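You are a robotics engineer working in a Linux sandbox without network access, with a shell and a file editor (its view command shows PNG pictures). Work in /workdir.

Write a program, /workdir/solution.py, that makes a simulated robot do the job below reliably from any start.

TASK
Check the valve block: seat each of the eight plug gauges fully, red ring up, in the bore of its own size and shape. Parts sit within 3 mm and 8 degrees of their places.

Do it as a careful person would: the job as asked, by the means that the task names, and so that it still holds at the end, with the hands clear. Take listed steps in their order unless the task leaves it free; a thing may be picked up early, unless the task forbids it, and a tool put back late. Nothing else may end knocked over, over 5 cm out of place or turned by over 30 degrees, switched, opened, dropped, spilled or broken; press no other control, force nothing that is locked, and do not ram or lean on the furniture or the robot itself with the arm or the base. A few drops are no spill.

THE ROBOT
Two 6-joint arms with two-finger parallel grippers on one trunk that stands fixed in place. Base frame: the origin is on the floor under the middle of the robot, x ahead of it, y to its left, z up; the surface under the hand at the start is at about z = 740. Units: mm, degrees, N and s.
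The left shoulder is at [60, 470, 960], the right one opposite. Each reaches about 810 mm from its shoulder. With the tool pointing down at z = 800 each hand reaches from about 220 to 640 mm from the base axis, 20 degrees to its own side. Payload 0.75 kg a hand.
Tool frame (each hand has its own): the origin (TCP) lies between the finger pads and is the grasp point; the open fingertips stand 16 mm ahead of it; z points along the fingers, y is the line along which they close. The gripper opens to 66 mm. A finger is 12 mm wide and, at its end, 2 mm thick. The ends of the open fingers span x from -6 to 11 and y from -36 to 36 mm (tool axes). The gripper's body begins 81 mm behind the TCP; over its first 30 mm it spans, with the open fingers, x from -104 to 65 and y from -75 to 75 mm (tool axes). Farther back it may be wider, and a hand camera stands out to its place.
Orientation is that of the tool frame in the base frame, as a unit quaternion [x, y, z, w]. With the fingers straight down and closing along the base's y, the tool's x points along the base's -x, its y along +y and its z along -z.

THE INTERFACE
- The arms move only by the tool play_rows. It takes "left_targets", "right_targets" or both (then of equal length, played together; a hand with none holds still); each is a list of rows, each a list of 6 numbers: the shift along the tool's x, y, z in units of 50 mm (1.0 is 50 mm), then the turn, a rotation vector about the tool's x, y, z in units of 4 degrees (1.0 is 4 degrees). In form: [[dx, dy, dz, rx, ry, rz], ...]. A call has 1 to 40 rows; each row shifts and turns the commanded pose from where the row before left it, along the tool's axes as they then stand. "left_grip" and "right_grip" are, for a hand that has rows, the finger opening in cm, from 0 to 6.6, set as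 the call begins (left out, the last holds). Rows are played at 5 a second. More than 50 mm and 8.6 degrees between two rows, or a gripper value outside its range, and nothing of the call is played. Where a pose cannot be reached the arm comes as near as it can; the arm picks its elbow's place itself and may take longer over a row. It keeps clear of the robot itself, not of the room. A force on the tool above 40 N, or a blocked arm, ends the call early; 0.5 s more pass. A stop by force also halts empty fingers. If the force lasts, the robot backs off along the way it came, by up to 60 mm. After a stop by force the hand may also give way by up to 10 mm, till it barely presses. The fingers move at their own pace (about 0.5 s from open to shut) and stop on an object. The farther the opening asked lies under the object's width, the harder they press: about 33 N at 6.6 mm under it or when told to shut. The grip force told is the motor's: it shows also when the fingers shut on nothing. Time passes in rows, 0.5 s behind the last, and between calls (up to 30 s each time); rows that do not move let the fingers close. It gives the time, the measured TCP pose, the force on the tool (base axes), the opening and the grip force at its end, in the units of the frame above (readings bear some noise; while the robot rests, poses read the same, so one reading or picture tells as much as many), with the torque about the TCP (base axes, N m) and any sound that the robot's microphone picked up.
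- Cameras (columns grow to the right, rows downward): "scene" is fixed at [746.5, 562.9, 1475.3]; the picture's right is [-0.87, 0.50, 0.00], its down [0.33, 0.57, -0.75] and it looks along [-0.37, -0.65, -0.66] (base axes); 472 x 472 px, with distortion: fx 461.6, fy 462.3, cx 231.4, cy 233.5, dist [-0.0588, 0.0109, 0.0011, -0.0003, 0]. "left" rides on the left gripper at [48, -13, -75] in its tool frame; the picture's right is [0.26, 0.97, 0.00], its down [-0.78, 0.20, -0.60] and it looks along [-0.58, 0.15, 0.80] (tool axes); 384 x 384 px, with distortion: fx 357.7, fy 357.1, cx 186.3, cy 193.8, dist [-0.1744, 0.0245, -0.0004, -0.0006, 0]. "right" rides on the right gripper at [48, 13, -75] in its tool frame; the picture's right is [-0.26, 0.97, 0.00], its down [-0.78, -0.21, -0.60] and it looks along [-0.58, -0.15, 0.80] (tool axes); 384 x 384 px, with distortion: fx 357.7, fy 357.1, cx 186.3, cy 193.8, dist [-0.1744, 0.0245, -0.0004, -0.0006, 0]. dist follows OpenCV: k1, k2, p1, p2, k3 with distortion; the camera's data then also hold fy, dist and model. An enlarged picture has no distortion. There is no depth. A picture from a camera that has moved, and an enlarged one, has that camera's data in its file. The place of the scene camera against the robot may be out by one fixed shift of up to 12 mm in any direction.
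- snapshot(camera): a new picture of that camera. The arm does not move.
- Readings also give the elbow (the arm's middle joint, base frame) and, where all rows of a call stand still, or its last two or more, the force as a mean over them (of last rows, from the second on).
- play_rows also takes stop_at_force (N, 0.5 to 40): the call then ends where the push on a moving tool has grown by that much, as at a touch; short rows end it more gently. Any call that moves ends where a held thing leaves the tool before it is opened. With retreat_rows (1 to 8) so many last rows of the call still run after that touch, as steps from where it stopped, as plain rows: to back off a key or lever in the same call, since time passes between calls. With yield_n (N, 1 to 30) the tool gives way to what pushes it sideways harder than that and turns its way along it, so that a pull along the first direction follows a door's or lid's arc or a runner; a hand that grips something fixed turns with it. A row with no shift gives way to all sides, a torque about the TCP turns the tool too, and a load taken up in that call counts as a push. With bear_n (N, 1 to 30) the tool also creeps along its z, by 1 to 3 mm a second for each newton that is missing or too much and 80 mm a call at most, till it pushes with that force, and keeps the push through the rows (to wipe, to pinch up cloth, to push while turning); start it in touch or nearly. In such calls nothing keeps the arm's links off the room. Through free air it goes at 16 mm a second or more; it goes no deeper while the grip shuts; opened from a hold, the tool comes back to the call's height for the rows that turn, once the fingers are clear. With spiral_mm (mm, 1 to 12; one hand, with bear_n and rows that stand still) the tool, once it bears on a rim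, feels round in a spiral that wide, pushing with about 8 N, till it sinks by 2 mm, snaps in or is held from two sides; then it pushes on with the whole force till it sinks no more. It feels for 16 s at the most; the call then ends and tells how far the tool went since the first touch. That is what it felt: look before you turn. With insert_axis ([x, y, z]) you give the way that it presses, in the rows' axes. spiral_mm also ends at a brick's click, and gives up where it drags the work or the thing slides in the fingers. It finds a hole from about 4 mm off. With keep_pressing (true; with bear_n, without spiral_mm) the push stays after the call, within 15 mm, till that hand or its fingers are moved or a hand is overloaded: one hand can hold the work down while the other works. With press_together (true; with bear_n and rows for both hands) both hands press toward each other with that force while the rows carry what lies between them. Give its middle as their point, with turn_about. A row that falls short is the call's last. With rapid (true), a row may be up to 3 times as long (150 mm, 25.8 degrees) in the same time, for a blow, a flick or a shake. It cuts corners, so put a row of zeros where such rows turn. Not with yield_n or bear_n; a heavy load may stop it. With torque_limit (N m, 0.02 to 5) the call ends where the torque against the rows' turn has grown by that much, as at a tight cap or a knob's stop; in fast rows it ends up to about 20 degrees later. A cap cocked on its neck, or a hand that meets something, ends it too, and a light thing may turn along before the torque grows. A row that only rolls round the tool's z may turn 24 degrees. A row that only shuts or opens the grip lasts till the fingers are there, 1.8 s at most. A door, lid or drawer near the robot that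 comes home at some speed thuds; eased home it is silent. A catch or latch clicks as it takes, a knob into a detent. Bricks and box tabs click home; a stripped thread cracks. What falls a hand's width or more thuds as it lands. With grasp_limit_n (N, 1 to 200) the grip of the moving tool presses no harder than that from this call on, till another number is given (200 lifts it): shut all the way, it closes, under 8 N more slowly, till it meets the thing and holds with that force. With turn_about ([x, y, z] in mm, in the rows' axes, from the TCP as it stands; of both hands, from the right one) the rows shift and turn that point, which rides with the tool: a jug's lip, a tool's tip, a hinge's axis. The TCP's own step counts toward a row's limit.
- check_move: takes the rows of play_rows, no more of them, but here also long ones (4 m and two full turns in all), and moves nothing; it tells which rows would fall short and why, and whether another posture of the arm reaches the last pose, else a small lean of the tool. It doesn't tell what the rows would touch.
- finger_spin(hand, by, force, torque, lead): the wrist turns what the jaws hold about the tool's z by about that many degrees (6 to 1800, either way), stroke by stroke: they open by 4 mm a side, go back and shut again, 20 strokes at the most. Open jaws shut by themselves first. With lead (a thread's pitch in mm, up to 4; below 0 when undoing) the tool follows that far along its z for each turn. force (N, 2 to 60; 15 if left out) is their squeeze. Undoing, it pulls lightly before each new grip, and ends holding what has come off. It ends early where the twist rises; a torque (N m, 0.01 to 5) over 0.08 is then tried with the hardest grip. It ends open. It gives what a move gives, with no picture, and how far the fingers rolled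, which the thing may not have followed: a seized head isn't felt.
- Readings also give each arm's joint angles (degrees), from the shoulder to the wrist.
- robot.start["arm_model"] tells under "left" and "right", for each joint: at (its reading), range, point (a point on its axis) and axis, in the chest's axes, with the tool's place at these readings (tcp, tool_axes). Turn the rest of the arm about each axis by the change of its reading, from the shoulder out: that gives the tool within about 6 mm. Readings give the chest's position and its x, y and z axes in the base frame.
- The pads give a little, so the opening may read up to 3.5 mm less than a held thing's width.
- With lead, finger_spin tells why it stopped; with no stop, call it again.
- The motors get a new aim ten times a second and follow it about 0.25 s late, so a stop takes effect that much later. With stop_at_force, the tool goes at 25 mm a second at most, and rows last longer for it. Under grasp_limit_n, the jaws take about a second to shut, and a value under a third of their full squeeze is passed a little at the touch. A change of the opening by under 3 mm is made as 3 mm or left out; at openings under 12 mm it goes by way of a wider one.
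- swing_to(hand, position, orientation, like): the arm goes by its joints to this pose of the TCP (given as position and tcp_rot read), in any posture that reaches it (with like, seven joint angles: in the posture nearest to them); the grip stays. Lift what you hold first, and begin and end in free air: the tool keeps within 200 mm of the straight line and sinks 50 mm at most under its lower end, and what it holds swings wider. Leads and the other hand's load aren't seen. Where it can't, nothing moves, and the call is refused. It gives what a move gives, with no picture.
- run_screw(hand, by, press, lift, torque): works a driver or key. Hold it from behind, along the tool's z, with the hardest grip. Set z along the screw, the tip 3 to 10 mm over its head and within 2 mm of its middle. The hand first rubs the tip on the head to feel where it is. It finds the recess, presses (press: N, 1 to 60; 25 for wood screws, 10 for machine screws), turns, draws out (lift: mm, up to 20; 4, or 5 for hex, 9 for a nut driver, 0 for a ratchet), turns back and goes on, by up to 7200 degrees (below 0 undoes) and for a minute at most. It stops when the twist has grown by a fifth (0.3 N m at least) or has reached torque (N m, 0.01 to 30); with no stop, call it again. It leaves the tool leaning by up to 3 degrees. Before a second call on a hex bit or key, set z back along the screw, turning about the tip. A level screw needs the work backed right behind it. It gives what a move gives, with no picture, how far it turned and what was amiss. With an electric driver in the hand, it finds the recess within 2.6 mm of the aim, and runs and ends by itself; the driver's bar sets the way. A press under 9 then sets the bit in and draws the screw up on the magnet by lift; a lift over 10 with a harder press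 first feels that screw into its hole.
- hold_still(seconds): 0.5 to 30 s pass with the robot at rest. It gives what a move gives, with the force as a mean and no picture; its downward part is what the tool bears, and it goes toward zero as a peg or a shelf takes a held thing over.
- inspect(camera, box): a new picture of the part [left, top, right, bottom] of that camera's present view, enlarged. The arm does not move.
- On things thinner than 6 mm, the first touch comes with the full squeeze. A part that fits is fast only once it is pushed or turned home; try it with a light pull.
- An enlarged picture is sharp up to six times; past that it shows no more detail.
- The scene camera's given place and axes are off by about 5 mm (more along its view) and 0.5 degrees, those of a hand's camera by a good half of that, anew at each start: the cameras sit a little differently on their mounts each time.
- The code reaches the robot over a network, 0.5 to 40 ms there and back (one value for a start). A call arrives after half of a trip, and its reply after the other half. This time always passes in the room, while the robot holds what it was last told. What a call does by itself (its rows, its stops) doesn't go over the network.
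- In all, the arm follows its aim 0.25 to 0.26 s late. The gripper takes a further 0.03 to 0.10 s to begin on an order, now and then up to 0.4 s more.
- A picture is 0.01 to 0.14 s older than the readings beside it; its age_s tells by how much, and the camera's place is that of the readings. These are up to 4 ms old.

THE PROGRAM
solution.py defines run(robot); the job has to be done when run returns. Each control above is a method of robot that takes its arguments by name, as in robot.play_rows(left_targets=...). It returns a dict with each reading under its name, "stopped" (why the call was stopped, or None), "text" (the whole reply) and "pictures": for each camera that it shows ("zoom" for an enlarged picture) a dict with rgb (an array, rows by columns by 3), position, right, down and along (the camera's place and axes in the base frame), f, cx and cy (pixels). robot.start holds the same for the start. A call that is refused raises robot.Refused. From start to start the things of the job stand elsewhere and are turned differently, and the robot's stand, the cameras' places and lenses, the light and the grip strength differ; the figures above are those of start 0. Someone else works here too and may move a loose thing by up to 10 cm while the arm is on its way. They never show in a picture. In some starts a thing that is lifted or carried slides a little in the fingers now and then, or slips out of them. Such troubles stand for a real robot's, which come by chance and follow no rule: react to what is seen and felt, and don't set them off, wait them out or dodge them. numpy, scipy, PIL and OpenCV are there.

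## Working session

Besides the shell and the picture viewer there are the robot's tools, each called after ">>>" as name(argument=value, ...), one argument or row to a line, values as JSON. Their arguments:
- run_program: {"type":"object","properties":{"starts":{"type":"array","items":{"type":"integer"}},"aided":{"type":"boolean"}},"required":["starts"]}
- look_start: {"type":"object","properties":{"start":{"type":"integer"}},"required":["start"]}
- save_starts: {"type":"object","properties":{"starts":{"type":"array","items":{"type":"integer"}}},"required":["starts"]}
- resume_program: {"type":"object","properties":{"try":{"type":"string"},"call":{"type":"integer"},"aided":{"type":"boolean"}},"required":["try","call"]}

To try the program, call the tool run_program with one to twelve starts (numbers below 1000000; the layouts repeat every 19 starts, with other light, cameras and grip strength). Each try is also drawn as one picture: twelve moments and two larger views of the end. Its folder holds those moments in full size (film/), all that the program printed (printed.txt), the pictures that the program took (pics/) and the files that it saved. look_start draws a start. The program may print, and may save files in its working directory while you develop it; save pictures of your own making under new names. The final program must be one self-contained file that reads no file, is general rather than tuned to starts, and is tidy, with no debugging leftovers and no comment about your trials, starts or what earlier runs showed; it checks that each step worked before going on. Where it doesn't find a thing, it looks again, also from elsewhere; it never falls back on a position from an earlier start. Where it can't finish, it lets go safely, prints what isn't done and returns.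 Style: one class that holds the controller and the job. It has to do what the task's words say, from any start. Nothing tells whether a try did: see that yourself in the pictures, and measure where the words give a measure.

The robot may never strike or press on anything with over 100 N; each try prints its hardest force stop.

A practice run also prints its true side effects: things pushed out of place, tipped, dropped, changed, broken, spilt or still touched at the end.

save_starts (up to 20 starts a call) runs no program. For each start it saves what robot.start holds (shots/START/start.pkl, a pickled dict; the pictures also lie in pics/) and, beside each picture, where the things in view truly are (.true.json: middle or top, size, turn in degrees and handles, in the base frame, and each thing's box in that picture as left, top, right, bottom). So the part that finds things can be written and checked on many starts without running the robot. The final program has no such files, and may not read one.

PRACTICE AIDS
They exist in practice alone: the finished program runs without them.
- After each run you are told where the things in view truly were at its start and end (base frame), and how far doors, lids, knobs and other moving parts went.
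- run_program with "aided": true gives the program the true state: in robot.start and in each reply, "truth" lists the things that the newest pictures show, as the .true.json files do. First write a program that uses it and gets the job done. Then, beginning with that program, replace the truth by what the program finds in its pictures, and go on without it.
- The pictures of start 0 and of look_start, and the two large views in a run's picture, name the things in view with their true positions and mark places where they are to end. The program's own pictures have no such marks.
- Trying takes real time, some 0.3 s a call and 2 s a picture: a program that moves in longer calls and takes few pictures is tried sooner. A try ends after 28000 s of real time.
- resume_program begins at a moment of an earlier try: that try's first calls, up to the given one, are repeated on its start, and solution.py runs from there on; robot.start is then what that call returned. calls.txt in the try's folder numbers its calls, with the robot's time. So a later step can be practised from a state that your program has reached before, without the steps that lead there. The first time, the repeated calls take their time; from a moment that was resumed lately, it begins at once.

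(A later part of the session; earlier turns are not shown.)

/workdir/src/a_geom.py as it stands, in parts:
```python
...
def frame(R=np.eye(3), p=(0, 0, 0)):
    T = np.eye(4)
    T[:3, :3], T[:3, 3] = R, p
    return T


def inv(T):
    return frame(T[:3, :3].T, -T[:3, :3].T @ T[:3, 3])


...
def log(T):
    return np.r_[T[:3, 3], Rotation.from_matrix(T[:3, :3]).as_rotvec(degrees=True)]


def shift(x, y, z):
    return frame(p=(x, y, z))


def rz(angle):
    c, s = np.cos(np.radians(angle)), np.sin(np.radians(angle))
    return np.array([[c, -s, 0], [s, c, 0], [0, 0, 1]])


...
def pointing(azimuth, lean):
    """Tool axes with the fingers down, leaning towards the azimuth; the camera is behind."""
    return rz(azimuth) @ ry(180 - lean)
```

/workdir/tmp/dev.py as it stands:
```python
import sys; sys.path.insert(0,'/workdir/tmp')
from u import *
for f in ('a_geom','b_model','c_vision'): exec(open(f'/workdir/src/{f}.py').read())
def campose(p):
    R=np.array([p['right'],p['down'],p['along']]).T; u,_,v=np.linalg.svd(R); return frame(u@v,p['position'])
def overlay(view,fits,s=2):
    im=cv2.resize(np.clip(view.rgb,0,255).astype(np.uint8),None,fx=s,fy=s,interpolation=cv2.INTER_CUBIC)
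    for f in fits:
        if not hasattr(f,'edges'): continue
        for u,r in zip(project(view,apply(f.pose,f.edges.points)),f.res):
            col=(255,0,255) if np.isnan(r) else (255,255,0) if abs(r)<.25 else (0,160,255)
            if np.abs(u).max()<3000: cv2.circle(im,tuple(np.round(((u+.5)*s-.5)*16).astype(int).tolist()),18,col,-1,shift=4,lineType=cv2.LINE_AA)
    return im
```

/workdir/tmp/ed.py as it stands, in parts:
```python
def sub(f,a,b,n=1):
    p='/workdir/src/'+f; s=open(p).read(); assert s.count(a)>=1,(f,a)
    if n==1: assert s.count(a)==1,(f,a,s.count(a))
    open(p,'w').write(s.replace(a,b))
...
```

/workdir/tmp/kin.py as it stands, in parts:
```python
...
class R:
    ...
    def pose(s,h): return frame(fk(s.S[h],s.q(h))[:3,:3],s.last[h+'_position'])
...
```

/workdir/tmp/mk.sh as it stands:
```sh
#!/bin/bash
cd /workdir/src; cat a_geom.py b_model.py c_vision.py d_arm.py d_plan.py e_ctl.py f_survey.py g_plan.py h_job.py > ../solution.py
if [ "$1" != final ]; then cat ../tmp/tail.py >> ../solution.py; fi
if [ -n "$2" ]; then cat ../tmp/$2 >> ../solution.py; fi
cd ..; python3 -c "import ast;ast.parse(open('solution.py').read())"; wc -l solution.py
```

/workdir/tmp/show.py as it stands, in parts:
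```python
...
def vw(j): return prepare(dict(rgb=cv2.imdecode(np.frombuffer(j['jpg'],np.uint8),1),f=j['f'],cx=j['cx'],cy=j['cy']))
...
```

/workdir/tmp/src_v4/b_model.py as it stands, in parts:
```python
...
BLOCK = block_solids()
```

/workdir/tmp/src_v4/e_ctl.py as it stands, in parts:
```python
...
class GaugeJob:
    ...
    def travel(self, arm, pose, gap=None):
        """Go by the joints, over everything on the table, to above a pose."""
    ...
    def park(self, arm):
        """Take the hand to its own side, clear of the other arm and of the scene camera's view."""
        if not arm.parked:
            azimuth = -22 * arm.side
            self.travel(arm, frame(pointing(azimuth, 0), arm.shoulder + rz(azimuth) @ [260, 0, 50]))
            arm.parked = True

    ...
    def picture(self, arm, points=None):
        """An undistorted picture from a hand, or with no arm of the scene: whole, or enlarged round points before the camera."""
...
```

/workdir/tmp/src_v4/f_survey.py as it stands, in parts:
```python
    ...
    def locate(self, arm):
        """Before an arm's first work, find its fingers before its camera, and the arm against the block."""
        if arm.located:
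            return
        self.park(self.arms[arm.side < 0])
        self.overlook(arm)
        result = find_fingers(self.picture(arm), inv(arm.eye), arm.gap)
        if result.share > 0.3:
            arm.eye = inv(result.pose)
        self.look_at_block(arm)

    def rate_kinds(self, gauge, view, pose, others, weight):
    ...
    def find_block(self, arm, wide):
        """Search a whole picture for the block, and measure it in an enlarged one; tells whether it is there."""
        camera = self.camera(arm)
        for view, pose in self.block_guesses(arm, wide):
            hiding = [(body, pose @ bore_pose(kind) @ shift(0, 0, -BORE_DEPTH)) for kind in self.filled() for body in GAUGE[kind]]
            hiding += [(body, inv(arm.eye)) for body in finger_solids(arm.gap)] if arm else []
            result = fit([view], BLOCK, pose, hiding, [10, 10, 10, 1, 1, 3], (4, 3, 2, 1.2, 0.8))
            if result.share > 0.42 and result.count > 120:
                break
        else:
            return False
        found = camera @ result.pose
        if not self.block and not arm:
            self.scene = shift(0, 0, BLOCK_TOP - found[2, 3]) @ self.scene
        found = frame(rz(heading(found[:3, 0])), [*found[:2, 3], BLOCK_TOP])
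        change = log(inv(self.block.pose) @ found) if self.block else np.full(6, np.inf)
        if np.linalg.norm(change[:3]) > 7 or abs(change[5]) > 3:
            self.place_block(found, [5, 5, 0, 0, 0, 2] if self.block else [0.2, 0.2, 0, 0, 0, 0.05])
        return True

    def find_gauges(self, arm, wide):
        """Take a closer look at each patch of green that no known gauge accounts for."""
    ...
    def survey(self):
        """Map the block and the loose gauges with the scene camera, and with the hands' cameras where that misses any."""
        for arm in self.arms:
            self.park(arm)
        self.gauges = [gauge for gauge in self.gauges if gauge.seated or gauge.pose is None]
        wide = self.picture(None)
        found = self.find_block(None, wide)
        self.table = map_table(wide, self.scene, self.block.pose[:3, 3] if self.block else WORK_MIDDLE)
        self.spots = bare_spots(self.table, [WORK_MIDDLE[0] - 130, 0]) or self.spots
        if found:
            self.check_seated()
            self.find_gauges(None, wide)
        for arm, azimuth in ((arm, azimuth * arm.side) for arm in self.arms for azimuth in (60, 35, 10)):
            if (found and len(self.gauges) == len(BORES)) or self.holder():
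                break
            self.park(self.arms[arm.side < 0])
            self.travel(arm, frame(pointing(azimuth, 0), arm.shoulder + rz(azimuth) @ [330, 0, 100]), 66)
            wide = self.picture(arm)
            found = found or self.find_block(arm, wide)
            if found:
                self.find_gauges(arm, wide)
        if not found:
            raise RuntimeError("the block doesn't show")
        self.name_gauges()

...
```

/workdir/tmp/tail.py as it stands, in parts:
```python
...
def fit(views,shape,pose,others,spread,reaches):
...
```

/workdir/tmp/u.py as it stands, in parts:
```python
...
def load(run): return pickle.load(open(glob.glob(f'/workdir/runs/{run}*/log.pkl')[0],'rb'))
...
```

>>> run_program(
  starts=[49,52,53],
)

```text
start 49: the program ran to its end; ended at 395 s after 487 calls; force stops 0; side effects: none; picture: runs/039_start49/film.png
truly, at the start (base frame, mm): square plug gauge middle [353.0, -228.0, 781.0], turned -133.0 degrees; small round plug gauge middle [293.0, -108.0, 781.0], turned 131.0 degrees; triangle plug gauge middle [315.0, 62.0, 781.0], turned -66.0 degrees; large round plug gauge middle [433.0, 114.0, 781.0], turned 108.0 degrees; medium round plug gauge middle [295.0, -311.0, 781.0], turned 18.0 degrees; flat plug gauge middle [570.0, -189.0, 781.0], turned 34.0 degrees; hexagon plug gauge middle [678.0, -284.0, 781.0], turned 152.0 degrees; half round plug gauge middle [356.0, -173.0, 781.0], turned -177.0 degrees; gauge holder middle [458.0, -7.0, 748.0], turned -90.0 degrees; valve block middle [448.0, -162.0, 753.0], turned -90.0 degrees; gauge holder middle [458.0, -317.0, 748.0], turned -90.0 degrees; brown mailer right inner wall middle [390.0, 220.0, 741.0], turned to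 0.0 degrees (shut 90.0, open 0.0); brown mailer right wall top middle [390.0, 247.0, 741.0], turned to 0.0 degrees (shut 90.0, open 0.0); brown mailer right front ear middle [314.0, 280.0, 741.0], turned to -0.0 degrees (shut 90.0, open 0.0); brown mailer right outer wall middle [390.0, 275.0, 741.0], turned to -0.0 degrees (shut 90.0, open 0.0); gauge block case middle [553.0, 178.0, 752.0], turned -4.0 degrees
truly, at the end (base frame, mm): square plug gauge middle [471.0, -231.0, 789.0], turned 30.0 degrees; small round plug gauge middle [425.0, -185.0, 789.0], turned 122.0 degrees; triangle plug gauge middle [471.0, -93.0, 789.0], turned -50.0 degrees; large round plug gauge middle [425.0, -93.0, 789.0], turned 98.0 degrees; medium round plug gauge middle [471.0, -185.0, 789.0], turned 12.0 degrees; flat plug gauge middle [425.0, -139.0, 789.0], turned 145.0 degrees; hexagon plug gauge middle [425.0, -231.0, 789.0], turned 170.0 degrees; half round plug gauge middle [471.0, -139.0, 789.0], turned 55.0 degrees; brown mailer front wall middle [313.0, 388.0, 741.0], turned to 0.0 degrees (shut 90.0, open 0.0); brown mailer middle [390.0, 388.0, 741.0], turned -90.0 degrees; brown mailer back wall middle [467.0, 388.0, 741.0], turned to -0.0 degrees (shut 90.0, open 0.0); brown mailer right front ear middle [314.0, 280.0, 741.0], turned to -0.0 degrees (shut 90.0, open 0.0); brown mailer lid middle [542.0, 388.0, 741.0], turned to -0.0 degrees (shut 90.0, open 0.0); gauge holder middle [458.0, -317.0, 748.0], turned -90.0 degrees; brown mailer right outer wall middle [390.0, 275.0, 741.0], turned to -0.0 degrees (shut 90.0, open 0.0); brown mailer right back ear middle [466.0, 280.0, 741.0], turned to 0.0 degrees (shut 90.0, open 0.0)
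truly, parts that move: brown mailer right inner wall turns from 90 (shut) to 0 (open) degrees: 0 at the start, 0 to 0 on the way, 0 at the end; brown mailer right wall top turns from 90 (shut) to 0 (open) degrees: 0 at the start, 0 to 0 on the way, 0 at the end; brown mailer right front ear turns from 90 (shut) to 0 (open) degrees: -0 at the start, -0 to -0 on the way, -0 at the end; brown mailer right outer wall turns from 90 (shut) to 0 (open) degrees: -0 at the start, -0 to -0 on the way, -0 at the end; brown mailer front wall turns from 90 (shut) to 0 (open) degrees: 0 at the start, 0 to 0 on the way, 0 at the end; brown mailer back wall turns from 90 (shut) to 0 (open) degrees: -0 at the start, -0 to -0 on the way, -0 at the end; brown mailer lid turns from 90 (shut) to 0 (open) degrees: -0 at the start, -0 to -0 on the way, -0 at the end; brown mailer right back ear turns from 90 (shut) to 0 (open) degrees: 0 at the start, 0 to 0 on the way, 0 at the end
All eight gauges are seated.

start 52: the program ran to its end; ended at 506 s after 511 calls; force stops 0; side effects: none; picture: runs/039_start52/film.png
truly, at the start (base frame, mm): square plug gauge middle [281.0, -90.0, 781.0], turned 97.0 degrees; small round plug gauge middle [348.0, 234.0, 781.0], turned -174.0 degrees; triangle plug gauge middle [610.0, 131.0, 781.0], turned 39.0 degrees; large round plug gauge middle [489.0, -13.0, 781.0], turned -174.0 degrees; medium round plug gauge middle [281.0, 16.0, 781.0], turned 41.0 degrees; flat plug gauge middle [618.0, -64.0, 781.0], turned -161.0 degrees; hexagon plug gauge middle [269.0, -226.0, 781.0], turned -147.0 degrees; half round plug gauge middle [561.0, 47.0, 781.0], turned 60.0 degrees; gauge holder middle [408.0, 143.0, 748.0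], turned -90.0 degrees; valve block middle [398.0, -12.0, 753.0], turned -90.0 degrees; gauge holder middle [408.0, -167.0, 748.0], turned -90.0 degrees; brown mailer right inner wall middle [340.0, 370.0, 741.0], turned to 0.0 degrees (shut 90.0, open 0.0); gauge block case middle [503.0, 328.0, 752.0], turned -4.0 degrees; brown mailer right wall top middle [340.0, 397.0, 741.0], turned to 0.0 degrees (shut 90.0, open 0.0); brown mailer right outer wall middle [340.0, 425.0, 741.0], turned to -0.0 degrees (shut 90.0, open 0.0); brown mailer right front ear middle [264.0, 431.0, 741.0], turned to -0.0 degrees (shut 90.0, open 0.0)
truly, at the end (base frame, mm): square plug gauge middle [421.0, -81.0, 789.0], turned -60.0 degrees; small round plug gauge middle [375.0, -35.0, 789.0], turned 177.0 degrees; triangle plug gauge middle [421.0, 57.0, 789.0], turned -49.0 degrees; large round plug gauge middle [375.0, 57.0, 789.0], turned -161.0 degrees; medium round plug gauge middle [421.0, -35.0, 789.0], turned 23.0 degrees; flat plug gauge middle [375.0, 11.0, 789.0], turned -36.0 degrees; hexagon plug gauge middle [375.0, -81.0, 789.0], turned -10.0 degrees; half round plug gauge middle [421.0, 11.0, 789.0], turned 56.0 degrees; brown mailer middle [340.0, 538.0, 741.0], turned -90.0 degrees; brown mailer front wall middle [263.0, 538.0, 741.0], turned to 0.0 degrees (shut 90.0, open 0.0); brown mailer left front ear middle [264.0, 646.0, 741.0], turned to -0.0 degrees (shut 90.0, open 0.0); brown mailer left outer wall middle [340.0, 651.0, 741.0], turned to -0.0 degrees (shut 90.0, open 0.0); brown mailer left wall top middle [340.0, 679.0, 741.0], turned to 0.0 degrees (shut 90.0, open 0.0); brown mailer back wall middle [417.0, 538.0, 741.0], turned to -0.0 degrees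 (shut 90.0, open 0.0); brown mailer left back ear middle [415.0, 646.0, 741.0], turned to 0.0 degrees (shut 90.0, open 0.0); brown mailer left inner wall middle [340.0, 706.0, 741.0], turned to 0.0 degrees (shut 90.0, open 0.0)
truly, parts that move: brown mailer right inner wall turns from 90 (shut) to 0 (open) degrees: 0 at the start, 0 to 0 on the way, 0 at the end; brown mailer right wall top turns from 90 (shut) to 0 (open) degrees: 0 at the start, 0 to 0 on the way, 0 at the end; brown mailer right outer wall turns from 90 (shut) to 0 (open) degrees: -0 at the start, -0 to -0 on the way, -0 at the end; brown mailer right front ear turns from 90 (shut) to 0 (open) degrees: -0 at the start, -0 to -0 on the way, -0 at the end; brown mailer front wall turns from 90 (shut) to 0 (open) degrees: 0 at the start, 0 to 0 on the way, 0 at the end; brown mailer left front ear turns from 90 (shut) to 0 (open) degrees: -0 at the start, -0 to -0 on the way, -0 at the end; brown mailer left outer wall turns from 90 (shut) to 0 (open) degrees: -0 at the start, -0 to -0 on the way, -0 at the end; brown mailer back wall turns from 90 (shut) to 0 (open) degrees: -0 at the start, -0 to -0 on the way, -0 at the end
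All eight gauges are seated.

start 53: the program ran to its end; ended at 816 s after 761 calls; force stops 0; side effects: plug gauge triangle on the floor; picture: runs/039_start53/film.png
truly, at the start (base frame, mm): square plug gauge middle [545.0, 161.0, 781.0], turned -93.0 degrees; small round plug gauge middle [625.0, 190.0, 781.0], turned 82.0 degrees; triangle plug gauge middle [325.0, 2.0, 781.0], turned -72.0 degrees; large round plug gauge middle [350.0, 141.0, 781.0], turned -178.0 degrees; medium round plug gauge middle [347.0, 58.0, 781.0], turned -31.0 degrees; flat plug gauge middle [291.0, -67.0, 781.0], turned -121.0 degrees; hexagon plug gauge middle [640.0, 120.0, 781.0], turned 100.0 degrees; half round plug gauge middle [500.0, -122.0, 781.0], turned -66.0 degrees; gauge holder middle [458.0, 243.0, 748.0], turned -90.0 degrees; valve block middle [448.0, 88.0, 753.0], turned -90.0 degrees; gauge block case middle [553.0, 428.0, 752.0], turned -4.0 degrees; brown mailer right inner wall middle [390.0, 470.0, 741.0], turned to 0.0 degrees (shut 90.0, open 0.0); brown mailer right wall top middle [390.0, 497.0, 741.0], turned to 0.0 degrees (shut 90.0, open 0.0); brown mailer right outer wall middle [390.0, 525.0, 741.0], turned to -0.0 degrees (shut 90.0, open 0.0); brown mailer right back ear middle [466.0, 530.0, 741.0], turned to 0.0 degrees (shut 90.0, open 0.0); brown mailer right lid wing middle [544.0, 543.0, 741.0], turned to 0.0 degrees (shut 90.0, open 0.0)
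truly, at the end (base frame, mm): square plug gauge middle [471.0, 19.0, 789.0], turned -150.0 degrees; small round plug gauge middle [425.0, 65.0, 789.0], turned 46.0 degrees; large round plug gauge middle [425.0, 157.0, 789.0], turned -54.0 degrees; medium round plug gauge middle [471.0, 65.0, 789.0], turned -21.0 degrees; flat plug gauge middle [425.0, 111.0, 789.0], turned -35.0 degrees; hexagon plug gauge middle [425.0, 19.0, 789.0], turned 110.0 degrees; half round plug gauge middle [471.0, 111.0, 789.0], turned 55.0 degrees; brown mailer right outer wall middle [390.0, 525.0, 741.0], turned to -0.0 degrees (shut 90.0, open 0.0); brown mailer right wall top middle [390.0, 497.0, 741.0], turned to 0.0 degrees (shut 90.0, open 0.0); brown mailer right inner wall middle [390.0, 470.0, 741.0], turned to 0.0 degrees (shut 90.0, open 0.0); brown mailer right back ear middle [466.0, 530.0, 741.0], turned to 0.0 degrees (shut 90.0, open 0.0); brown mailer right lid wing middle [544.0, 543.0, 741.0], turned to 0.0 degrees (shut 90.0, open 0.0); brown mailer lid middle [542.0, 638.0, 741.0], turned to -0.0 degrees (shut 90.0, open 0.0); gauge block case middle [553.0, 428.0, 752.0], turned -4.0 degrees; gauge holder middle [458.0, 243.0, 748.0], turned -90.0 degrees
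truly, parts that move: brown mailer right inner wall turns from 90 (shut) to 0 (open) degrees: 0 at the start, 0 to 0 on the way, 0 at the end; brown mailer right wall top turns from 90 (shut) to 0 (open) degrees: 0 at the start, 0 to 0 on the way, 0 at the end; brown mailer right outer wall turns from 90 (shut) to 0 (open) degrees: -0 at the start, -0 to -0 on the way, -0 at the end; brown mailer right back ear turns from 90 (shut) to 0 (open) degrees: 0 at the start, 0 to 0 on the way, 0 at the end; brown mailer right lid wing turns from 90 (shut) to 0 (open) degrees: 0 at the start, 0 to 0 on the way, 0 at the end; brown mailer lid turns from 90 (shut) to 0 (open) degrees: -0 at the start, -0 to -0 on the way, -0 at the end; brown mailer back wall turns from 90 (shut) to 0 (open) degrees: -0 at the start, -0 to -0 on the way, -0 at the end; brown mailer right front ear turns from 90 (shut) to 0 (open) degrees: -0 at the start, -0 to -0 on the way, -0 at the end
Looking again: the left arm was stopped: stopped in row 10 (left hand): the held thing left the tool; the commanded pose is now the measured one
Looking again: the gauge has left the fingers
Looking again: the left arm was stopped: stopped in row 6 (left hand): the held thing left the tool; the commanded pose is now the measured one
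Looking again: the gauge has left the fingers
Not seated: triangle
```

View /workdir/runs/039_start53/film.png

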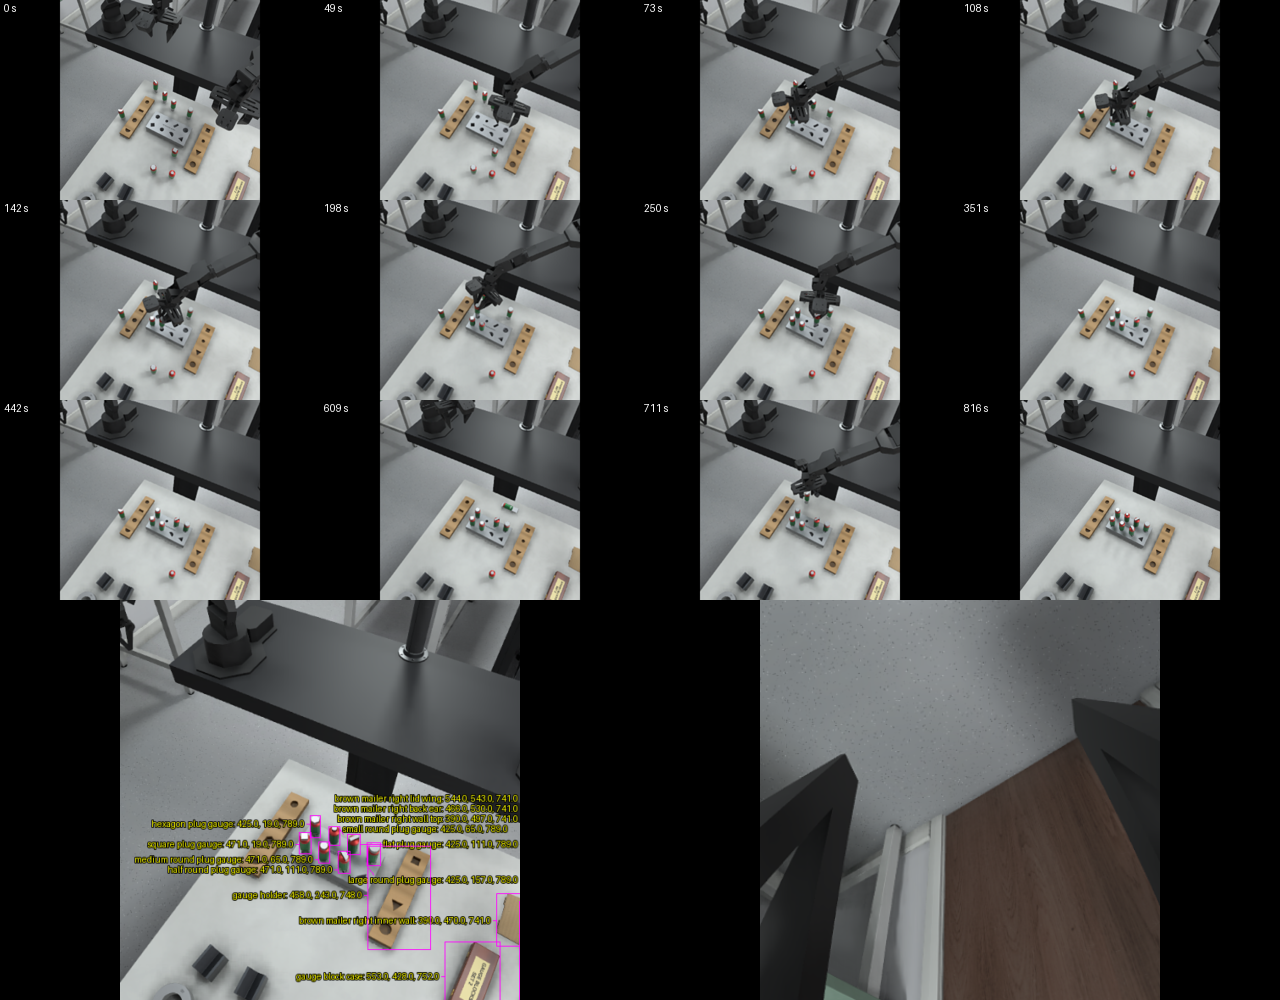

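```bash
cd /workdir/runs/039_start53; ls; ls pics | wc -l; grep -n "stopped\|left the" calls.txt | cut -c1-300; head -5 calls.txt | cut -c1-300
```

```text
calls.txt
film
film.png
pics
printed.txt
solution.py
664
1 3.2 s play_rows
2 7.7 s play_rows
3 7.8 s inspect
4 8.7 s inspect
5 8.8 s inspect
```

```bash
cd /workdir; sed -n 1,75p runs/036_start40/trace.txt | cut -c1-170; cat tmp/show.py
```

```text
SURVEY t=0 c=0
    #0 find_block block n831 s0.46 c0.00 [-3.1  1.8 -7.   0.4 -0.1 -0.4]
    #1 add_gauge None n110 s0.78 c0.78 [ 1.2 -2.5  6.   0.4  0.1  0. ]
    #2 rate_kinds flat n251 s0.45 c0.65 [ 0.1 -0.   0.1  0.  -0.  -1. ]
    #3 rate_kinds half round n240 s0.42 c0.68 [-0.   0.  -0.1  0.   0.   1. ]
    #4 rate_kinds small round n225 s0.77 c0.84 [-0.   0.2 -0.2  0.  -0.  -0. ]
    #5 add_gauge None n112 s0.73 c0.73 [ 1.5 -0.8  4.   0.2  0.1  0. ]
    #6 rate_kinds triangle n254 s0.72 c0.81 [0.1 0.1 0.4 0.1 0.1 1.5]
    #7 rate_kinds small round n226 s0.47 c0.63 [ 0.4 -0.3  0.7  0.  -0.   0. ]
    #8 rate_kinds half round n240 s0.44 c0.66 [-0.   0.2  0.4  0.  -0.1  1.4]
    #9 add_gauge None n112 s0.68 c0.68 [2.5 0.1 5.1 0.3 0.1 0. ]
    #10 rate_kinds half round n239 s0.52 c0.72 [ 0.6 -0.  -1.1  0.1  0.   3.8]
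    #11 rate_kinds flat n250 s0.71 c0.76 [-0.   0.2 -0.1  0.1  0.  -2.9]
    #12 rate_kinds square n249 s0.43 c0.65 [ 0.5  0.2  1.   0.3  0.1 -0. ]
    #13 add_gauge None n112 s0.72 c0.72 [ 17.9  -0.   15.   -0.3 -25.2  -0. ]
    #14 rate_kinds hexagon n264 s0.50 c0.66 [ 0.2  0.1 -0.2  0.1 -0.1 -6.8]
    #15 rate_kinds medium round n223 s0.47 c0.65 [-0.1 -0.   0.3 -0.  -0.  -0. ]
    #16 rate_kinds square n248 s0.76 c0.80 [ 0.5 -0.2 -0.8  0.  -0.1 -2.6]
    #17 add_gauge None n110 s0.64 c0.64 [ 20.6   1.5  12.   -0.1 -24.2  -0. ]
    #18 rate_kinds hexagon n261 s0.35 c0.59 [-0.3  0.2  0.7 -0.  -0.   0. ]
    #19 rate_kinds large round n237 s0.65 c0.74 [ 1.4 -0.4 -1.8 -0.1 -0.4 -0. ]
    #20 rate_kinds square n253 s0.40 c0.59 [ 0.1 -0.1 -0.1 -0.1 -0.1  1.3]
    #21 add_gauge None n112 s0.80 c0.80 [-31.5  33.7  25.6  -1.5  -2.3  -0. ]
    #22 rate_kinds square n270 s0.57 c0.78 [-0.2  0.5  0.4  0.  -0.4  2.3]
    #23 rate_kinds medium round n249 s0.79 c0.84 [ 0.5 -0.2  0.1 -0.2 -0.4  0. ]
    #24 rate_kinds half round n232 s0.58 c0.81 [ 0.1  0.2  0.3 -0.3  0.1 -2.7]
    #25 add_gauge None n112 s0.81 c0.81 [-19.1  14.7  16.3  -0.4  -1.3   0. ]
    #26 rate_kinds hexagon n282 s0.67 c0.86 [-2.9  1.3  2.7 -0.2 -0.5  3.8]
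    #27 rate_kinds square n250 s0.49 c0.81 [ 0.3 -0.  -0.1 -0.  -0.1 -3. ]
    #28 rate_kinds half round n229 s0.58 c0.83 [ 0.  -0.1  0.3  0.1  0.3  1.7]
    #29 add_gauge None n112 s0.80 c0.80 [-13.8   8.3  16.2  -1.   -2.1  -0. ]
    #30 rate_kinds triangle n253 s0.46 c0.73 [-0.1 -0.   0.  -0.1  0.1  1.7]
    #31 rate_kinds flat n258 s0.52 c0.72 [-0.  -0.1  0.2  0.  -0.2  5.2]
    #32 rate_kinds half round n250 s0.80 c0.84 [-0.1  0.6  0.8 -0.3 -0.1 -1. ]
  block [445.4   3.3 766. ] -0.4 spots 14 clutter []
  G small round [431.5 238.2 781. ] tilt 0 margin 0.84 truth ok [1.  0.9 0. ] yaw -0 tilt 0
  G triangle [312.  120.2 781. ] tilt 0 margin 0.55 truth ok [0.6 0.9 0. ] yaw -0 tilt 0
  G flat [289.6  26.9 781. ] tilt 0 margin 0.32 truth ok [0.1 0.6 0. ] yaw -1 tilt 0
  G square [356.9  34.  781. ] tilt 0 margin 0.61 truth ok [0.5 0.6 0. ] yaw -0 tilt 0
  G large round [344.6 -62.1 781. ] tilt 0 margin 0.75 truth ok [0.1 0.6 0. ] yaw -0 tilt 0
  G medium round [ 636.  -262.7  781. ] tilt 0 margin 0.51 truth ok [ 39.6 -61.    0. ] yaw -0 tilt 0
  G hexagon [631.2 -86.6 781. ] tilt 0 margin 0.24 truth ok [ 35.8 -44.9   0. ] yaw -0 tilt 0
  G half round [584.9 -10.3 781. ] tilt 0 margin 0.69 truth WRONG hexagon [-10.6  31.4   0. ] yaw -5 tilt 0
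    #32 find_fingers fingers n87 s0.94 c0.00 [-0.5  1.   1.4  0.1  0.  -0.1]
    #33 look_at_block block n721 s0.05 c0.00 [ 0.7 -1.2 -2.2  0.4  0.5 -0.5]
    #34 <genexpr> block n686 s0.76 c0.00 [ 0.2  0.   0.1  0.1 -0.1  0.1]
    #35 <genexpr> block n749 s0.17 c0.00 [-2.9  5.7  4.3  0.7 -3.4  0.4]
    #36 <genexpr> block n732 s0.13 c0.00 [ 1.3 -1.2 -2.1  0.5 -1.4 -0.1]
    #37 <genexpr> block n730 s0.10 c0.00 [ 1.7 -1.  -2.1  0.4  0.2 -0.3]
    #38 <genexpr> block n720 s0.08 c0.00 [ 0.2 -0.5 -1.6  0.1 -0.5 -1.1]
    #39 <genexpr> block n716 s0.08 c0.00 [ 1.5 -1.3 -2.4  0.4 -0.3 -0.1]
    #40 <genexpr> block n715 s0.06 c0.00 [ 0.   0.2 -1.8  0.2  0.4  0.1]
    #41 <genexpr> block n728 s0.09 c0.00 [ 2.9 -0.1 -1.4 -0.9 -0.8 -0.8]
    play 30 19 free  OFF [ 3.6  5.2  1.5 -0.   0.2 -0.4] q [58.8 26.1 82.5 -0.7 66.7  7.8] 
    #41 find_fingers fingers n87 s0.92 c0.00 [ 0.9  0.6 -1.7 -0.1  0.   0.1]
    #42 look_at_block block n657 s0.07 c0.00 [ 0.1 -0.5 -1.3 -0.   0.  -0.4]
    #43 <genexpr> block n687 s0.67 c0.00 [-0.4 -0.3  0.8  0.  -0.   0. ]
    #44 <genexpr> block n672 s0.09 c0.00 [-3.2 -1.4  2.5 -0.  -0.8 -1.2]
    #45 <genexpr> block n637 s0.06 c0.00 [ 1.1 -0.1 -0.1 -0.8  2.   0.6]
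    #46 <genexpr> block n646 s0.06 c0.00 [-2.1 -0.   2.3 -0.4 -0.2 -0.3]
    #47 <genexpr> block n657 s0.07 c0.00 [ 0.2  0.1  0.1  1.1  0.4 -0.1]
    #48 <genexpr> block n665 s0.07 c0.00 [ 2.7 -1.3 -1.7  0.4  1.8 -1.1]
    #49 <genexpr> block n665 s0.08 c0.00 [ 2.3  1.4 -2.5  0.3  2.2 -1.4]
    #50 <genexpr> block n657 s0.07 c0.00 [-1.8  0.2  0.2 -1.6  0.  -0.1]
PICK half round right lean 45 az 1 [584.9 -10.3 740. ] t=29 c=36
    #51 look_at_gauge None n124 s0.07 c0.07 [ 15.1 -11.   -9.   -0.1   0.7   0. ]
!! look_at_gauge a gauge isn't where it was
SURVEY t=43 c=44
    #52 find_block block n831 s0.51 c0.00 [ 0.2 -0.   0.4  0.3 -0.1 -0. ]
    #53 add_gauge None n110 s0.78 c0.78 [ 1.9 -2.7  6.6  0.4  0.1  0. ]
    #54 rate_kinds flat n251 s0.46 c0.65 [-0.2  0.  -0.2  0.   0.   0.3]
    #55 rate_kinds half round n240 s0.43 c0.69 [ 0.1  0.1 -0.1  0.  -0.1  2.5]
    #56 rate_kinds small round n225 s0.77 c0.84 [-0.1  0.2 -0.3 -0.  -0.  -0. ]
    #57 add_gauge None n112 s0.73 c0.73 [ 0.9 -1.6  3.6  0.2  0.   0. ]
    #58 rate_kinds triangle n254 s0.71 c0.82 [0.2 0.  0.4 0.1 0.1 1.5]
from dev import *
def lg(run): return pickle.load(open(glob.glob(f'/workdir/runs/{run}*/log.pkl')[0],'rb'))
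def vw(j): return prepare(dict(rgb=cv2.imdecode(np.frombuffer(j['jpg'],np.uint8),1),f=j['f'],cx=j['cx'],cy=j['cy']))
def ov(e,k=0,s=2):
    v=vw(e[2][k]); v.rgb=255*(v.rgb/255)**.8; im=overlay(v,[Record(pose=e[4],edges=Record(points=e[5]),res=e[6])],s)
    return cv2.putText(im,'%s %s %.2f'%(e[0],e[1],e[7]),(5,25),0,.9,(255,255,0),2)
if __name__=='__main__':
    ims=[]
    for a in sys.argv[1:]:
        if '_' in a: L=lg(a); continue
        i,k=(a+':0').split(':')[:2]; ims.append(ov(L[int(i)],int(k)))
    save('z.png',mont(ims,3 if len(ims)>4 else 2,500 if len(ims)>4 else 640))
```

```bash
cd /workdir/tmp; python3 show.py 036_start40 0 17 21 25 29; sed -n 76,125p ../runs/036_start40/trace.txt | cut -c1-170 | grep -v rate_kinds
```

```text
    #61 add_gauge None n112 s0.66 c0.66 [2.9 0.3 5.5 0.3 0.1 0. ]
    #65 add_gauge None n112 s0.71 c0.71 [ 19.5  -0.4  14.3  -0.3 -25.2  -0. ]
    #69 add_gauge None n110 s0.64 c0.64 [ 21.5   1.9  12.2  -0.1 -24.4  -0. ]
    #73 add_gauge None n112 s0.80 c0.80 [-2.8  3.8  2.2 -0.6 -0.3 -0. ]
    #77 add_gauge None n112 s0.80 c0.80 [ 4.2 -1.8 -4.1  0.5  0.7  0. ]
    #81 add_gauge None n110 s0.81 c0.81 [ 2.1 -1.3 -0.4 -0.1 -0.1 -0. ]
  block [445.4   3.3 766. ] -0.4 spots 14 clutter []
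  G small round [431.5 238.2 781. ] tilt 0 margin 0.84 truth ok [1.  0.9 0. ] yaw -0 tilt 0
  G triangle [312.1 120.2 781. ] tilt 0 margin 0.56 truth ok [0.6 0.9 0. ] yaw -0 tilt 0
  G flat [289.6  26.9 781. ] tilt 0 margin 0.30 truth ok [0.1 0.6 0. ] yaw -1 tilt 0
  G square [357.   33.9 781. ] tilt 0 margin 0.62 truth ok [0.5 0.6 0. ] yaw -1 tilt 0
  G large round [344.5 -62.1 781. ] tilt 0 margin 0.82 truth ok [0.1 0.6 0. ] yaw 0 tilt 0
  G medium round [ 599.2 -204.3  781. ] tilt 0 margin 0.49 truth ok [ 2.8 -2.6  0. ] yaw -0 tilt 0
  G hexagon [598.9 -43.  781. ] tilt 0 margin 0.22 truth ok [ 3.4 -1.4  0. ] yaw 0 tilt 0
  G half round [558.5  26.8 781. ] tilt 0 margin 0.70 truth ok [ 3.1 -1.5  0. ] yaw -0 tilt 0
PICK half round left lean 37 az -1 [558.5  26.8 740. ] t=56 c=72
    #85 look_at_gauge None n110 s0.81 c0.81 [ 0.4  2.2  1.4 -0.1 -0.6  0. ]
    #89 look_at_gauge None n71 s0.87 c0.87 [ 1.1  0.3  0.5  0.1 -0.6 -0. ]
    #90 look_at_gauge half round n149 s0.90 c0.93 [-0.2 -0.  -0.1  0.1  0.1 -0.1]
    #91 look_at_gauge None n119 s0.82 c0.82 [-0.2 -0.4 -0.5 -0.1 -0.  -0. ]
    #92 look_at_gauge half round n213 s0.92 c0.92 [-0.  -0.   0.  -0.1  0.  -0. ]
    play 82 5 push   gap 22.4
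    #93 measure_grip half round n195 s0.87 c0.82 [-0.5 -0.1 -0.1  0.   0.3  0.2]
STAND half round [295.4 225.3 740. ] t=77 c=84
    play 87 5 free tip [ 0.8 -1.8 25.  -0.1 -0.2 -0.2]  
    #94 measure_grip half round n195 s0.88 c0.86 [-0.3 -1.4 -0.4 -2.6  0.  -5.9]
    play 92 1 stroke tip [-1.4 -1.   5.4 -0.1  0.2 -0.1]  
```

View /workdir/tmp/z.png

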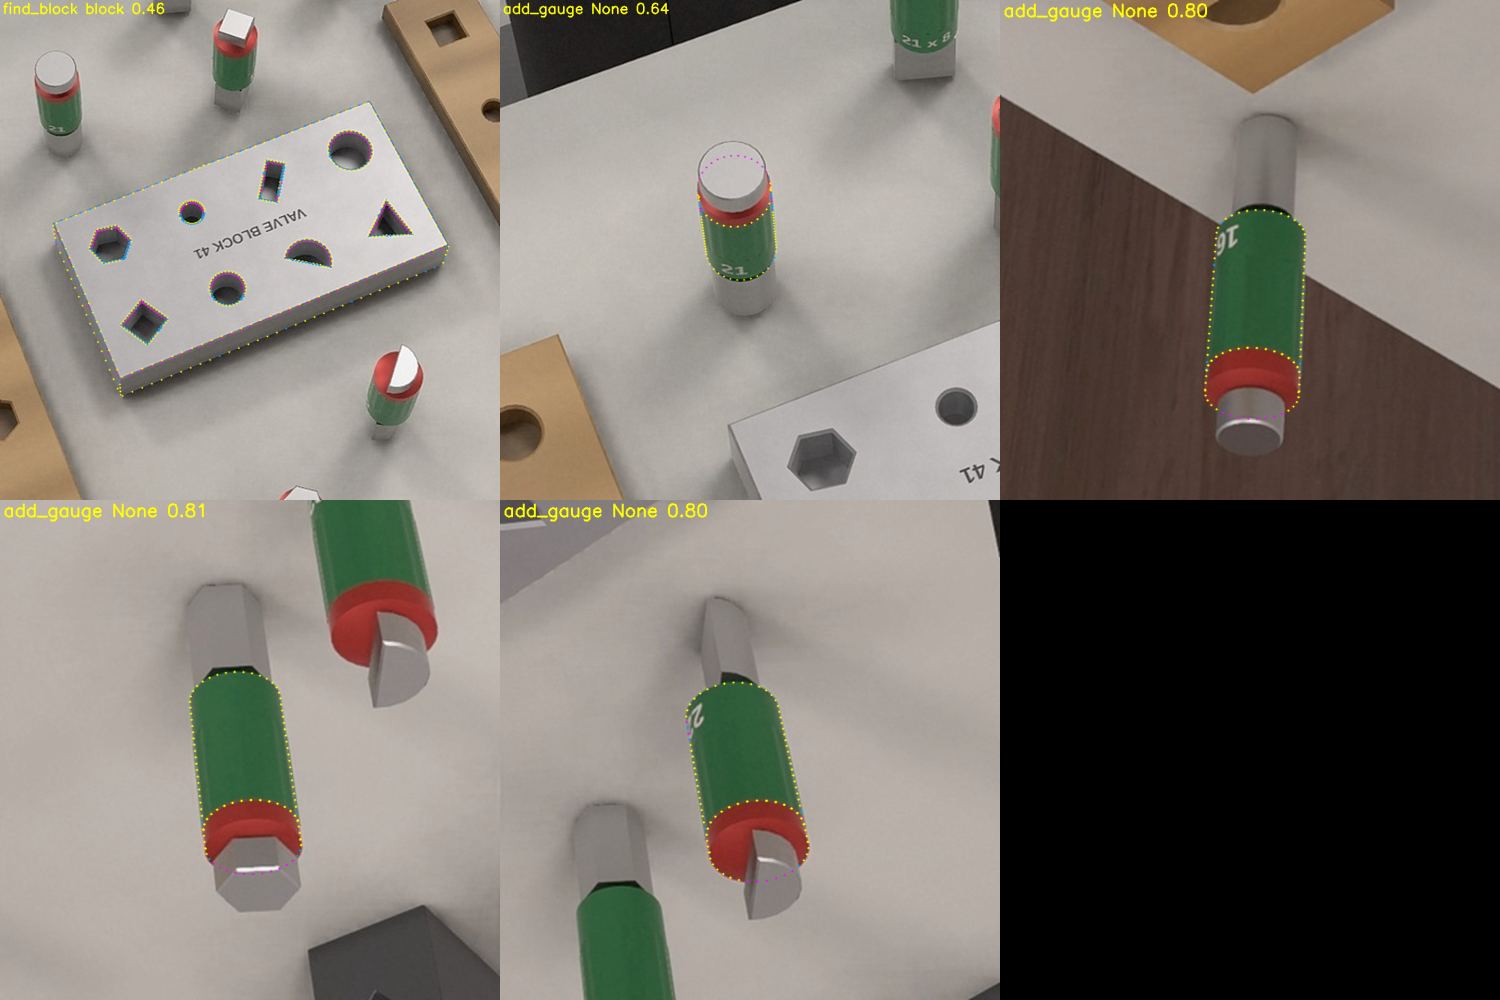

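```bash
cd /workdir; for f in runs/03[5-8]*/trace.txt; do grep "find_block" $f | head -12 | awk '{printf "%s ", $5}'; echo; done; ls shots; ls tmp/*.py | tr '\n' ' '; cat tmp/ed.py; cat tmp/sum.py
```

```text
s0.62 s0.64 s0.64 s0.62 
s0.61 s0.66 s0.58 
s0.71 s0.67 
s0.50 s0.58 s0.56 s0.57 s0.56 s0.56 s0.56 s0.56 s0.56 s0.56 s0.56 s0.56 
s0.83 s0.76 
s0.73 s0.74 s0.74 s0.75 s0.76 s0.64 
s0.53 s0.59 s0.61 s0.61 s0.61 s0.61 s0.60 s0.62 
s0.46 s0.51 s0.51 s0.51 s0.52 s0.56 
s0.77 s0.77 s0.77 s0.77 s0.77 s0.77 s0.76 s0.72 s0.72 s0.63 s0.63 s0.66 
s0.52 s0.61 s0.60 s0.60 s0.60 s0.62 s0.60 
s0.52 s0.62 s0.62 s0.62 s0.62 s0.62 s0.62 s0.62 s0.62 s0.62 s0.62 s0.62 
s0.83 s0.84 s0.81 s0.81 s0.80 s0.72 
s0.57 s0.61 s0.60 s0.60 s0.60 s0.60 s0.60 s0.60 s0.60 s0.55 
s0.53 s0.60 s0.59 s0.61 s0.61 s0.61 s0.62 
s0.53 s0.62 s0.62 s0.61 s0.61 s0.61 s0.60 s0.60 s0.60 s0.60 s0.60 s0.60 
s0.50 s0.55 s0.55 s0.56 s0.57 s0.58 s0.58 s0.58 
s0.77 s0.79 s0.76 s0.77 s0.76 s0.76 s0.70 s0.70 s0.70 
s0.56 s0.63 s0.64 s0.63 s0.62 s0.60 s0.60 s0.60 

s0.84 s0.84 s0.77 s0.77 
s0.67 s0.71 s0.71 s0.72 s0.71 s0.74 s0.74 
0
1
10
11
12
13
14
15
16
17
18
2
3
4
5
6
7
8
9
tmp/a2.py tmp/a3.py tmp/a4.py tmp/an1.py tmp/b1.py tmp/ba_block.py tmp/base.py tmp/c1.py tmp/c2.py tmp/d2.py tmp/d3.py tmp/dev.py tmp/drop.py tmp/e1.py tmp/e2.py tmp/e3.py tmp/e4.py tmp/e5.py tmp/ed.py tmp/exp1.py tmp/exp2.py tmp/exp3.py tmp/exp4.py tmp/exp5.py tmp/exp6.py tmp/exp7.py tmp/f1.py tmp/f2.py tmp/f3.py tmp/f4.py tmp/g1.py tmp/kin.py tmp/l1.py tmp/mc.py tmp/mont.py tmp/p1.py tmp/p2.py tmp/p3.py tmp/plot.py tmp/q1.py tmp/q2.py tmp/q3.py tmp/q4.py tmp/q5.py tmp/rect.py tmp/s1.py tmp/show.py tmp/sum.py tmp/tail.py tmp/u.py tmp/v0.py def sub(f,a,b,n=1):
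    p='/workdir/src/'+f; s=open(p).read(); assert s.count(a)>=1,(f,a)
    if n==1: assert s.count(a)==1,(f,a,s.count(a))
    open(p,'w').write(s.replace(a,b))
def between(f,a,b,new):
    p='/workdir/src/'+f; s=open(p).read(); i=s.index(a); j=s.index(b,i) if b else len(s)
    open(p,'w').write(s[:i]+new+s[j:])
import sys,glob,re
for f in sorted(glob.glob(f'/workdir/runs/{sys.argv[1]}*/trace.txt')):
    out=[];L=open(f).read().split('\n'); i=0
    for i,l in enumerate(L):
        if l.startswith('PICK'): w=re.match(r'PICK (.*) (left|right) lean (\S+)',l); out.append('| %s%s%s'%(w[1][:3],w[2][0].upper(),w[3]))
        elif l.startswith('SEAT') or l.startswith('STAND'):
            k=i+1
            while k<len(L) and L[k].startswith(' '): k+=1
            B=L[i:k]; out.append('%s%d/%d%s'%('s' if l[1]=='E' else 'T',sum('stroke' in b for b in B),sum('look_at_block' in b and 'look_at_block' not in a for a,b in zip(B,B[1:]))-1 if l[1]=='E' else 0,'X' if any('HELD STILL' in b for b in B) else ''))
        elif l.startswith('!!') or l.startswith('END') or ('WRONG' in l and 'G None' not in l) or l.startswith('Trace'): out.append('[SLIP]' if 'left the tool' in l else '['+l[:110]+']')
        elif l.startswith('LAY') or l.startswith('DRAG') or l.startswith('FORCED'): out.append(l[:4])
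        elif l.startswith('SURVEY'): out.append('SV')
    out=[o for i,o in enumerate(out) if o not in out[max(0,i-2):i] or o[0]!='[']
    print(f.split('/')[-2],' '.join(out)[:2500])
```

```bash
cd /workdir/tmp; ./mk.sh dev; cat dev.py | head -30; cat > fb.py <<'E'
from show import *
for f in sorted(glob.glob('/workdir/runs/03[5-8]*/log.pkl')):
    L=pickle.load(open(f,'rb')); E=[e for e in L if e[0]=='find_block']
    if not E: continue
    e=E[0]; v=vw(e[2][0]); R=(4,3,2,1.2,.8); S=[10,10,10,1,1,3]
    r=fit([v],BLOCK,e[3],[],S,R); r2=fit([v],BLOCK,r.pose,[],S,R); r3=fit([v],BLOCK,e[3],[],S,(4,3,3,2,2,1.2,0.8,0.8))
    bad=[fit([v],BLOCK,r2.pose@p,[],S,R) for p in (frame(rz(180)),shift(46,0,0),shift(0,46,0),shift(0,-46,0),shift(12,0,0),shift(0,12,0),shift(8,8,0))]
    print(f.split('/')[-2],'f%.0f %.2f %.2f %.2f'%(v.f,r.share,r2.share,r3.share),log(inv(r.pose)@r2.pose),' '.join('%.2f'%b.share for b in bad))
E
OMP_NUM_THREADS=1 python3 fb.py
```

```text
1626 solution.py
import sys; sys.path.insert(0,'/workdir/tmp')
from u import *
for f in ('a_geom','b_model','c_vision'): exec(open(f'/workdir/src/{f}.py').read())
def campose(p):
    R=np.array([p['right'],p['down'],p['along']]).T; u,_,v=np.linalg.svd(R); return frame(u@v,p['position'])
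def overlay(view,fits,s=2):
    im=cv2.resize(np.clip(view.rgb,0,255).astype(np.uint8),None,fx=s,fy=s,interpolation=cv2.INTER_CUBIC)
    for f in fits:
        if not hasattr(f,'edges'): continue
        for u,r in zip(project(view,apply(f.pose,f.edges.points)),f.res):
            col=(255,0,255) if np.isnan(r) else (255,255,0) if abs(r)<.25 else (0,160,255)
            if np.abs(u).max()<3000: cv2.circle(im,tuple(np.round(((u+.5)*s-.5)*16).astype(int).tolist()),18,col,-1,shift=4,lineType=cv2.LINE_AA)
    return im
035_start10 f1702 0.61 0.62 0.61 [-0.03 -0.05 -0.09 -0.02  0.    0.01] 0.23 0.11 0.20 0.17 0.13 0.18 0.11
035_start19 f1778 0.61 0.61 0.61 [-0.05 -0.06 -0.1  -0.01  0.    0.  ] 0.23 0.12 0.20 0.19 0.13 0.19 0.12
035_start26 f2814 0.71 0.71 0.70 [-0.03 -0.07 -0.06 -0.    0.    0.  ] 0.20 0.13 0.19 0.18 0.11 0.18 0.09
035_start31 f1824 0.50 0.50 0.50 [-0.01 -0.01 -0.03 -0.01  0.    0.  ] 0.21 0.09 0.19 0.16 0.11 0.14 0.10
035_start6 f2235 0.83 0.83 0.84 [-0.01 -0.05 -0.04 -0.    0.    0.  ] 0.24 0.14 0.20 0.20 0.14 0.18 0.12
036_start38 f1871 0.72 0.72 0.73 [-0.    0.01 -0.02  0.   -0.    0.  ] 0.27 0.10 0.18 0.22 0.11 0.19 0.13
036_start39 f1629 0.53 0.53 0.54 [-0.01  0.01 -0.01  0.   -0.01 -0.  ] 0.23 0.12 0.20 0.18 0.11 0.22 0.09
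036_start40 f1668 0.46 0.46 0.46 [-0.03  0.01 -0.06  0.02 -0.   -0.01] 0.22 0.11 0.18 0.18 0.11 0.17 0.11
036_start41 f3614 0.77 0.77 0.77 [ 0.01 -0.03  0.03 -0.    0.    0.  ] 0.23 0.11 0.20 0.19 0.15 0.21 0.15
036_start42 f1747 0.52 0.52 0.52 [-0.04  0.07 -0.11  0.01  0.   -0.  ] 0.20 0.11 0.20 0.19 0.09 0.16 0.11
036_start43 f1775 0.52 0.52 0.52 [-0.03  0.05 -0.08  0.01 -0.   -0.  ] 0.19 0.09 0.18 0.18 0.10 0.17 0.10
036_start44 f2246 0.83 0.83 0.84 [-0.01 -0.06 -0.05 -0.    0.    0.  ] 0.25 0.16 0.23 0.23 0.18 0.23 0.14
036_start45 f1660 0.57 0.57 0.57 [-0.02 -0.02 -0.03  0.   -0.    0.  ] 0.23 0.10 0.19 0.16 0.12 0.16 0.09
037_start39 f1629 0.53 0.53 0.54 [-0.01  0.01 -0.02  0.   -0.01 -0.  ] 0.23 0.12 0.19 0.18 0.12 0.21 0.09
037_start43 f1775 0.52 0.52 0.52 [-0.04  0.08 -0.12  0.01  0.01 -0.  ] 0.19 0.09 0.18 0.18 0.10 0.17 0.10
038_start46 f1728 0.50 0.50 0.50 [-0.04  0.06 -0.11  0.02  0.01 -0.01] 0.23 0.11 0.19 0.20 0.10 0.20 0.08
038_start47 f2070 0.77 0.77 0.77 [-0.02 -0.06 -0.06 -0.01  0.    0.  ] 0.21 0.12 0.20 0.19 0.14 0.17 0.13
038_start48 f1641 0.56 0.56 0.56 [-0.06 -0.07 -0.15 -0.02  0.    0.01] 0.22 0.11 0.19 0.16 0.11 0.18 0.11
038_start50 f3022 0.84 0.84 0.84 [-0.    0.03 -0.03  0.   -0.   -0.  ] 0.23 0.12 0.23 0.20 0.12 0.18 0.12
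038_start51 f1737 0.66 0.66 0.66 [ 0.09  0.05 -0.1   0.01 -0.01  0.01] 0.26 0.09 0.20 0.18 0.12 0.15 0.09
```

```bash
cd /workdir/tmp; python3 - <<'E'
from ed import *
sub('f_survey.py','''            self.park(self.arms[arm.side < 0])
            self.travel(arm, frame(pointing(azimuth, 0), arm.shoulder + rz(azimuth) @ [330, 0, 100]), 66)
            wide = self.picture(arm)
            found = found or self.find_block(arm, wide)
            if found:
                self.find_gauges(arm, wide)
''','''            if found:
                self.locate(arm)
            self.park(self.arms[arm.side < 0])
            self.travel(arm, frame(pointing(azimuth, 0), arm.shoulder + rz(azimuth) @ [330, 0, 100]), 66)
            if found:
                self.find_gauges(arm, self.picture(arm))
            else:
                found = self.find_block(arm, self.picture(arm))
''')
sub('f_survey.py','result.share > 0.42 and','result.share > 0.36 and')
E
./mk.sh dev
```

```text
1628 solution.py
```

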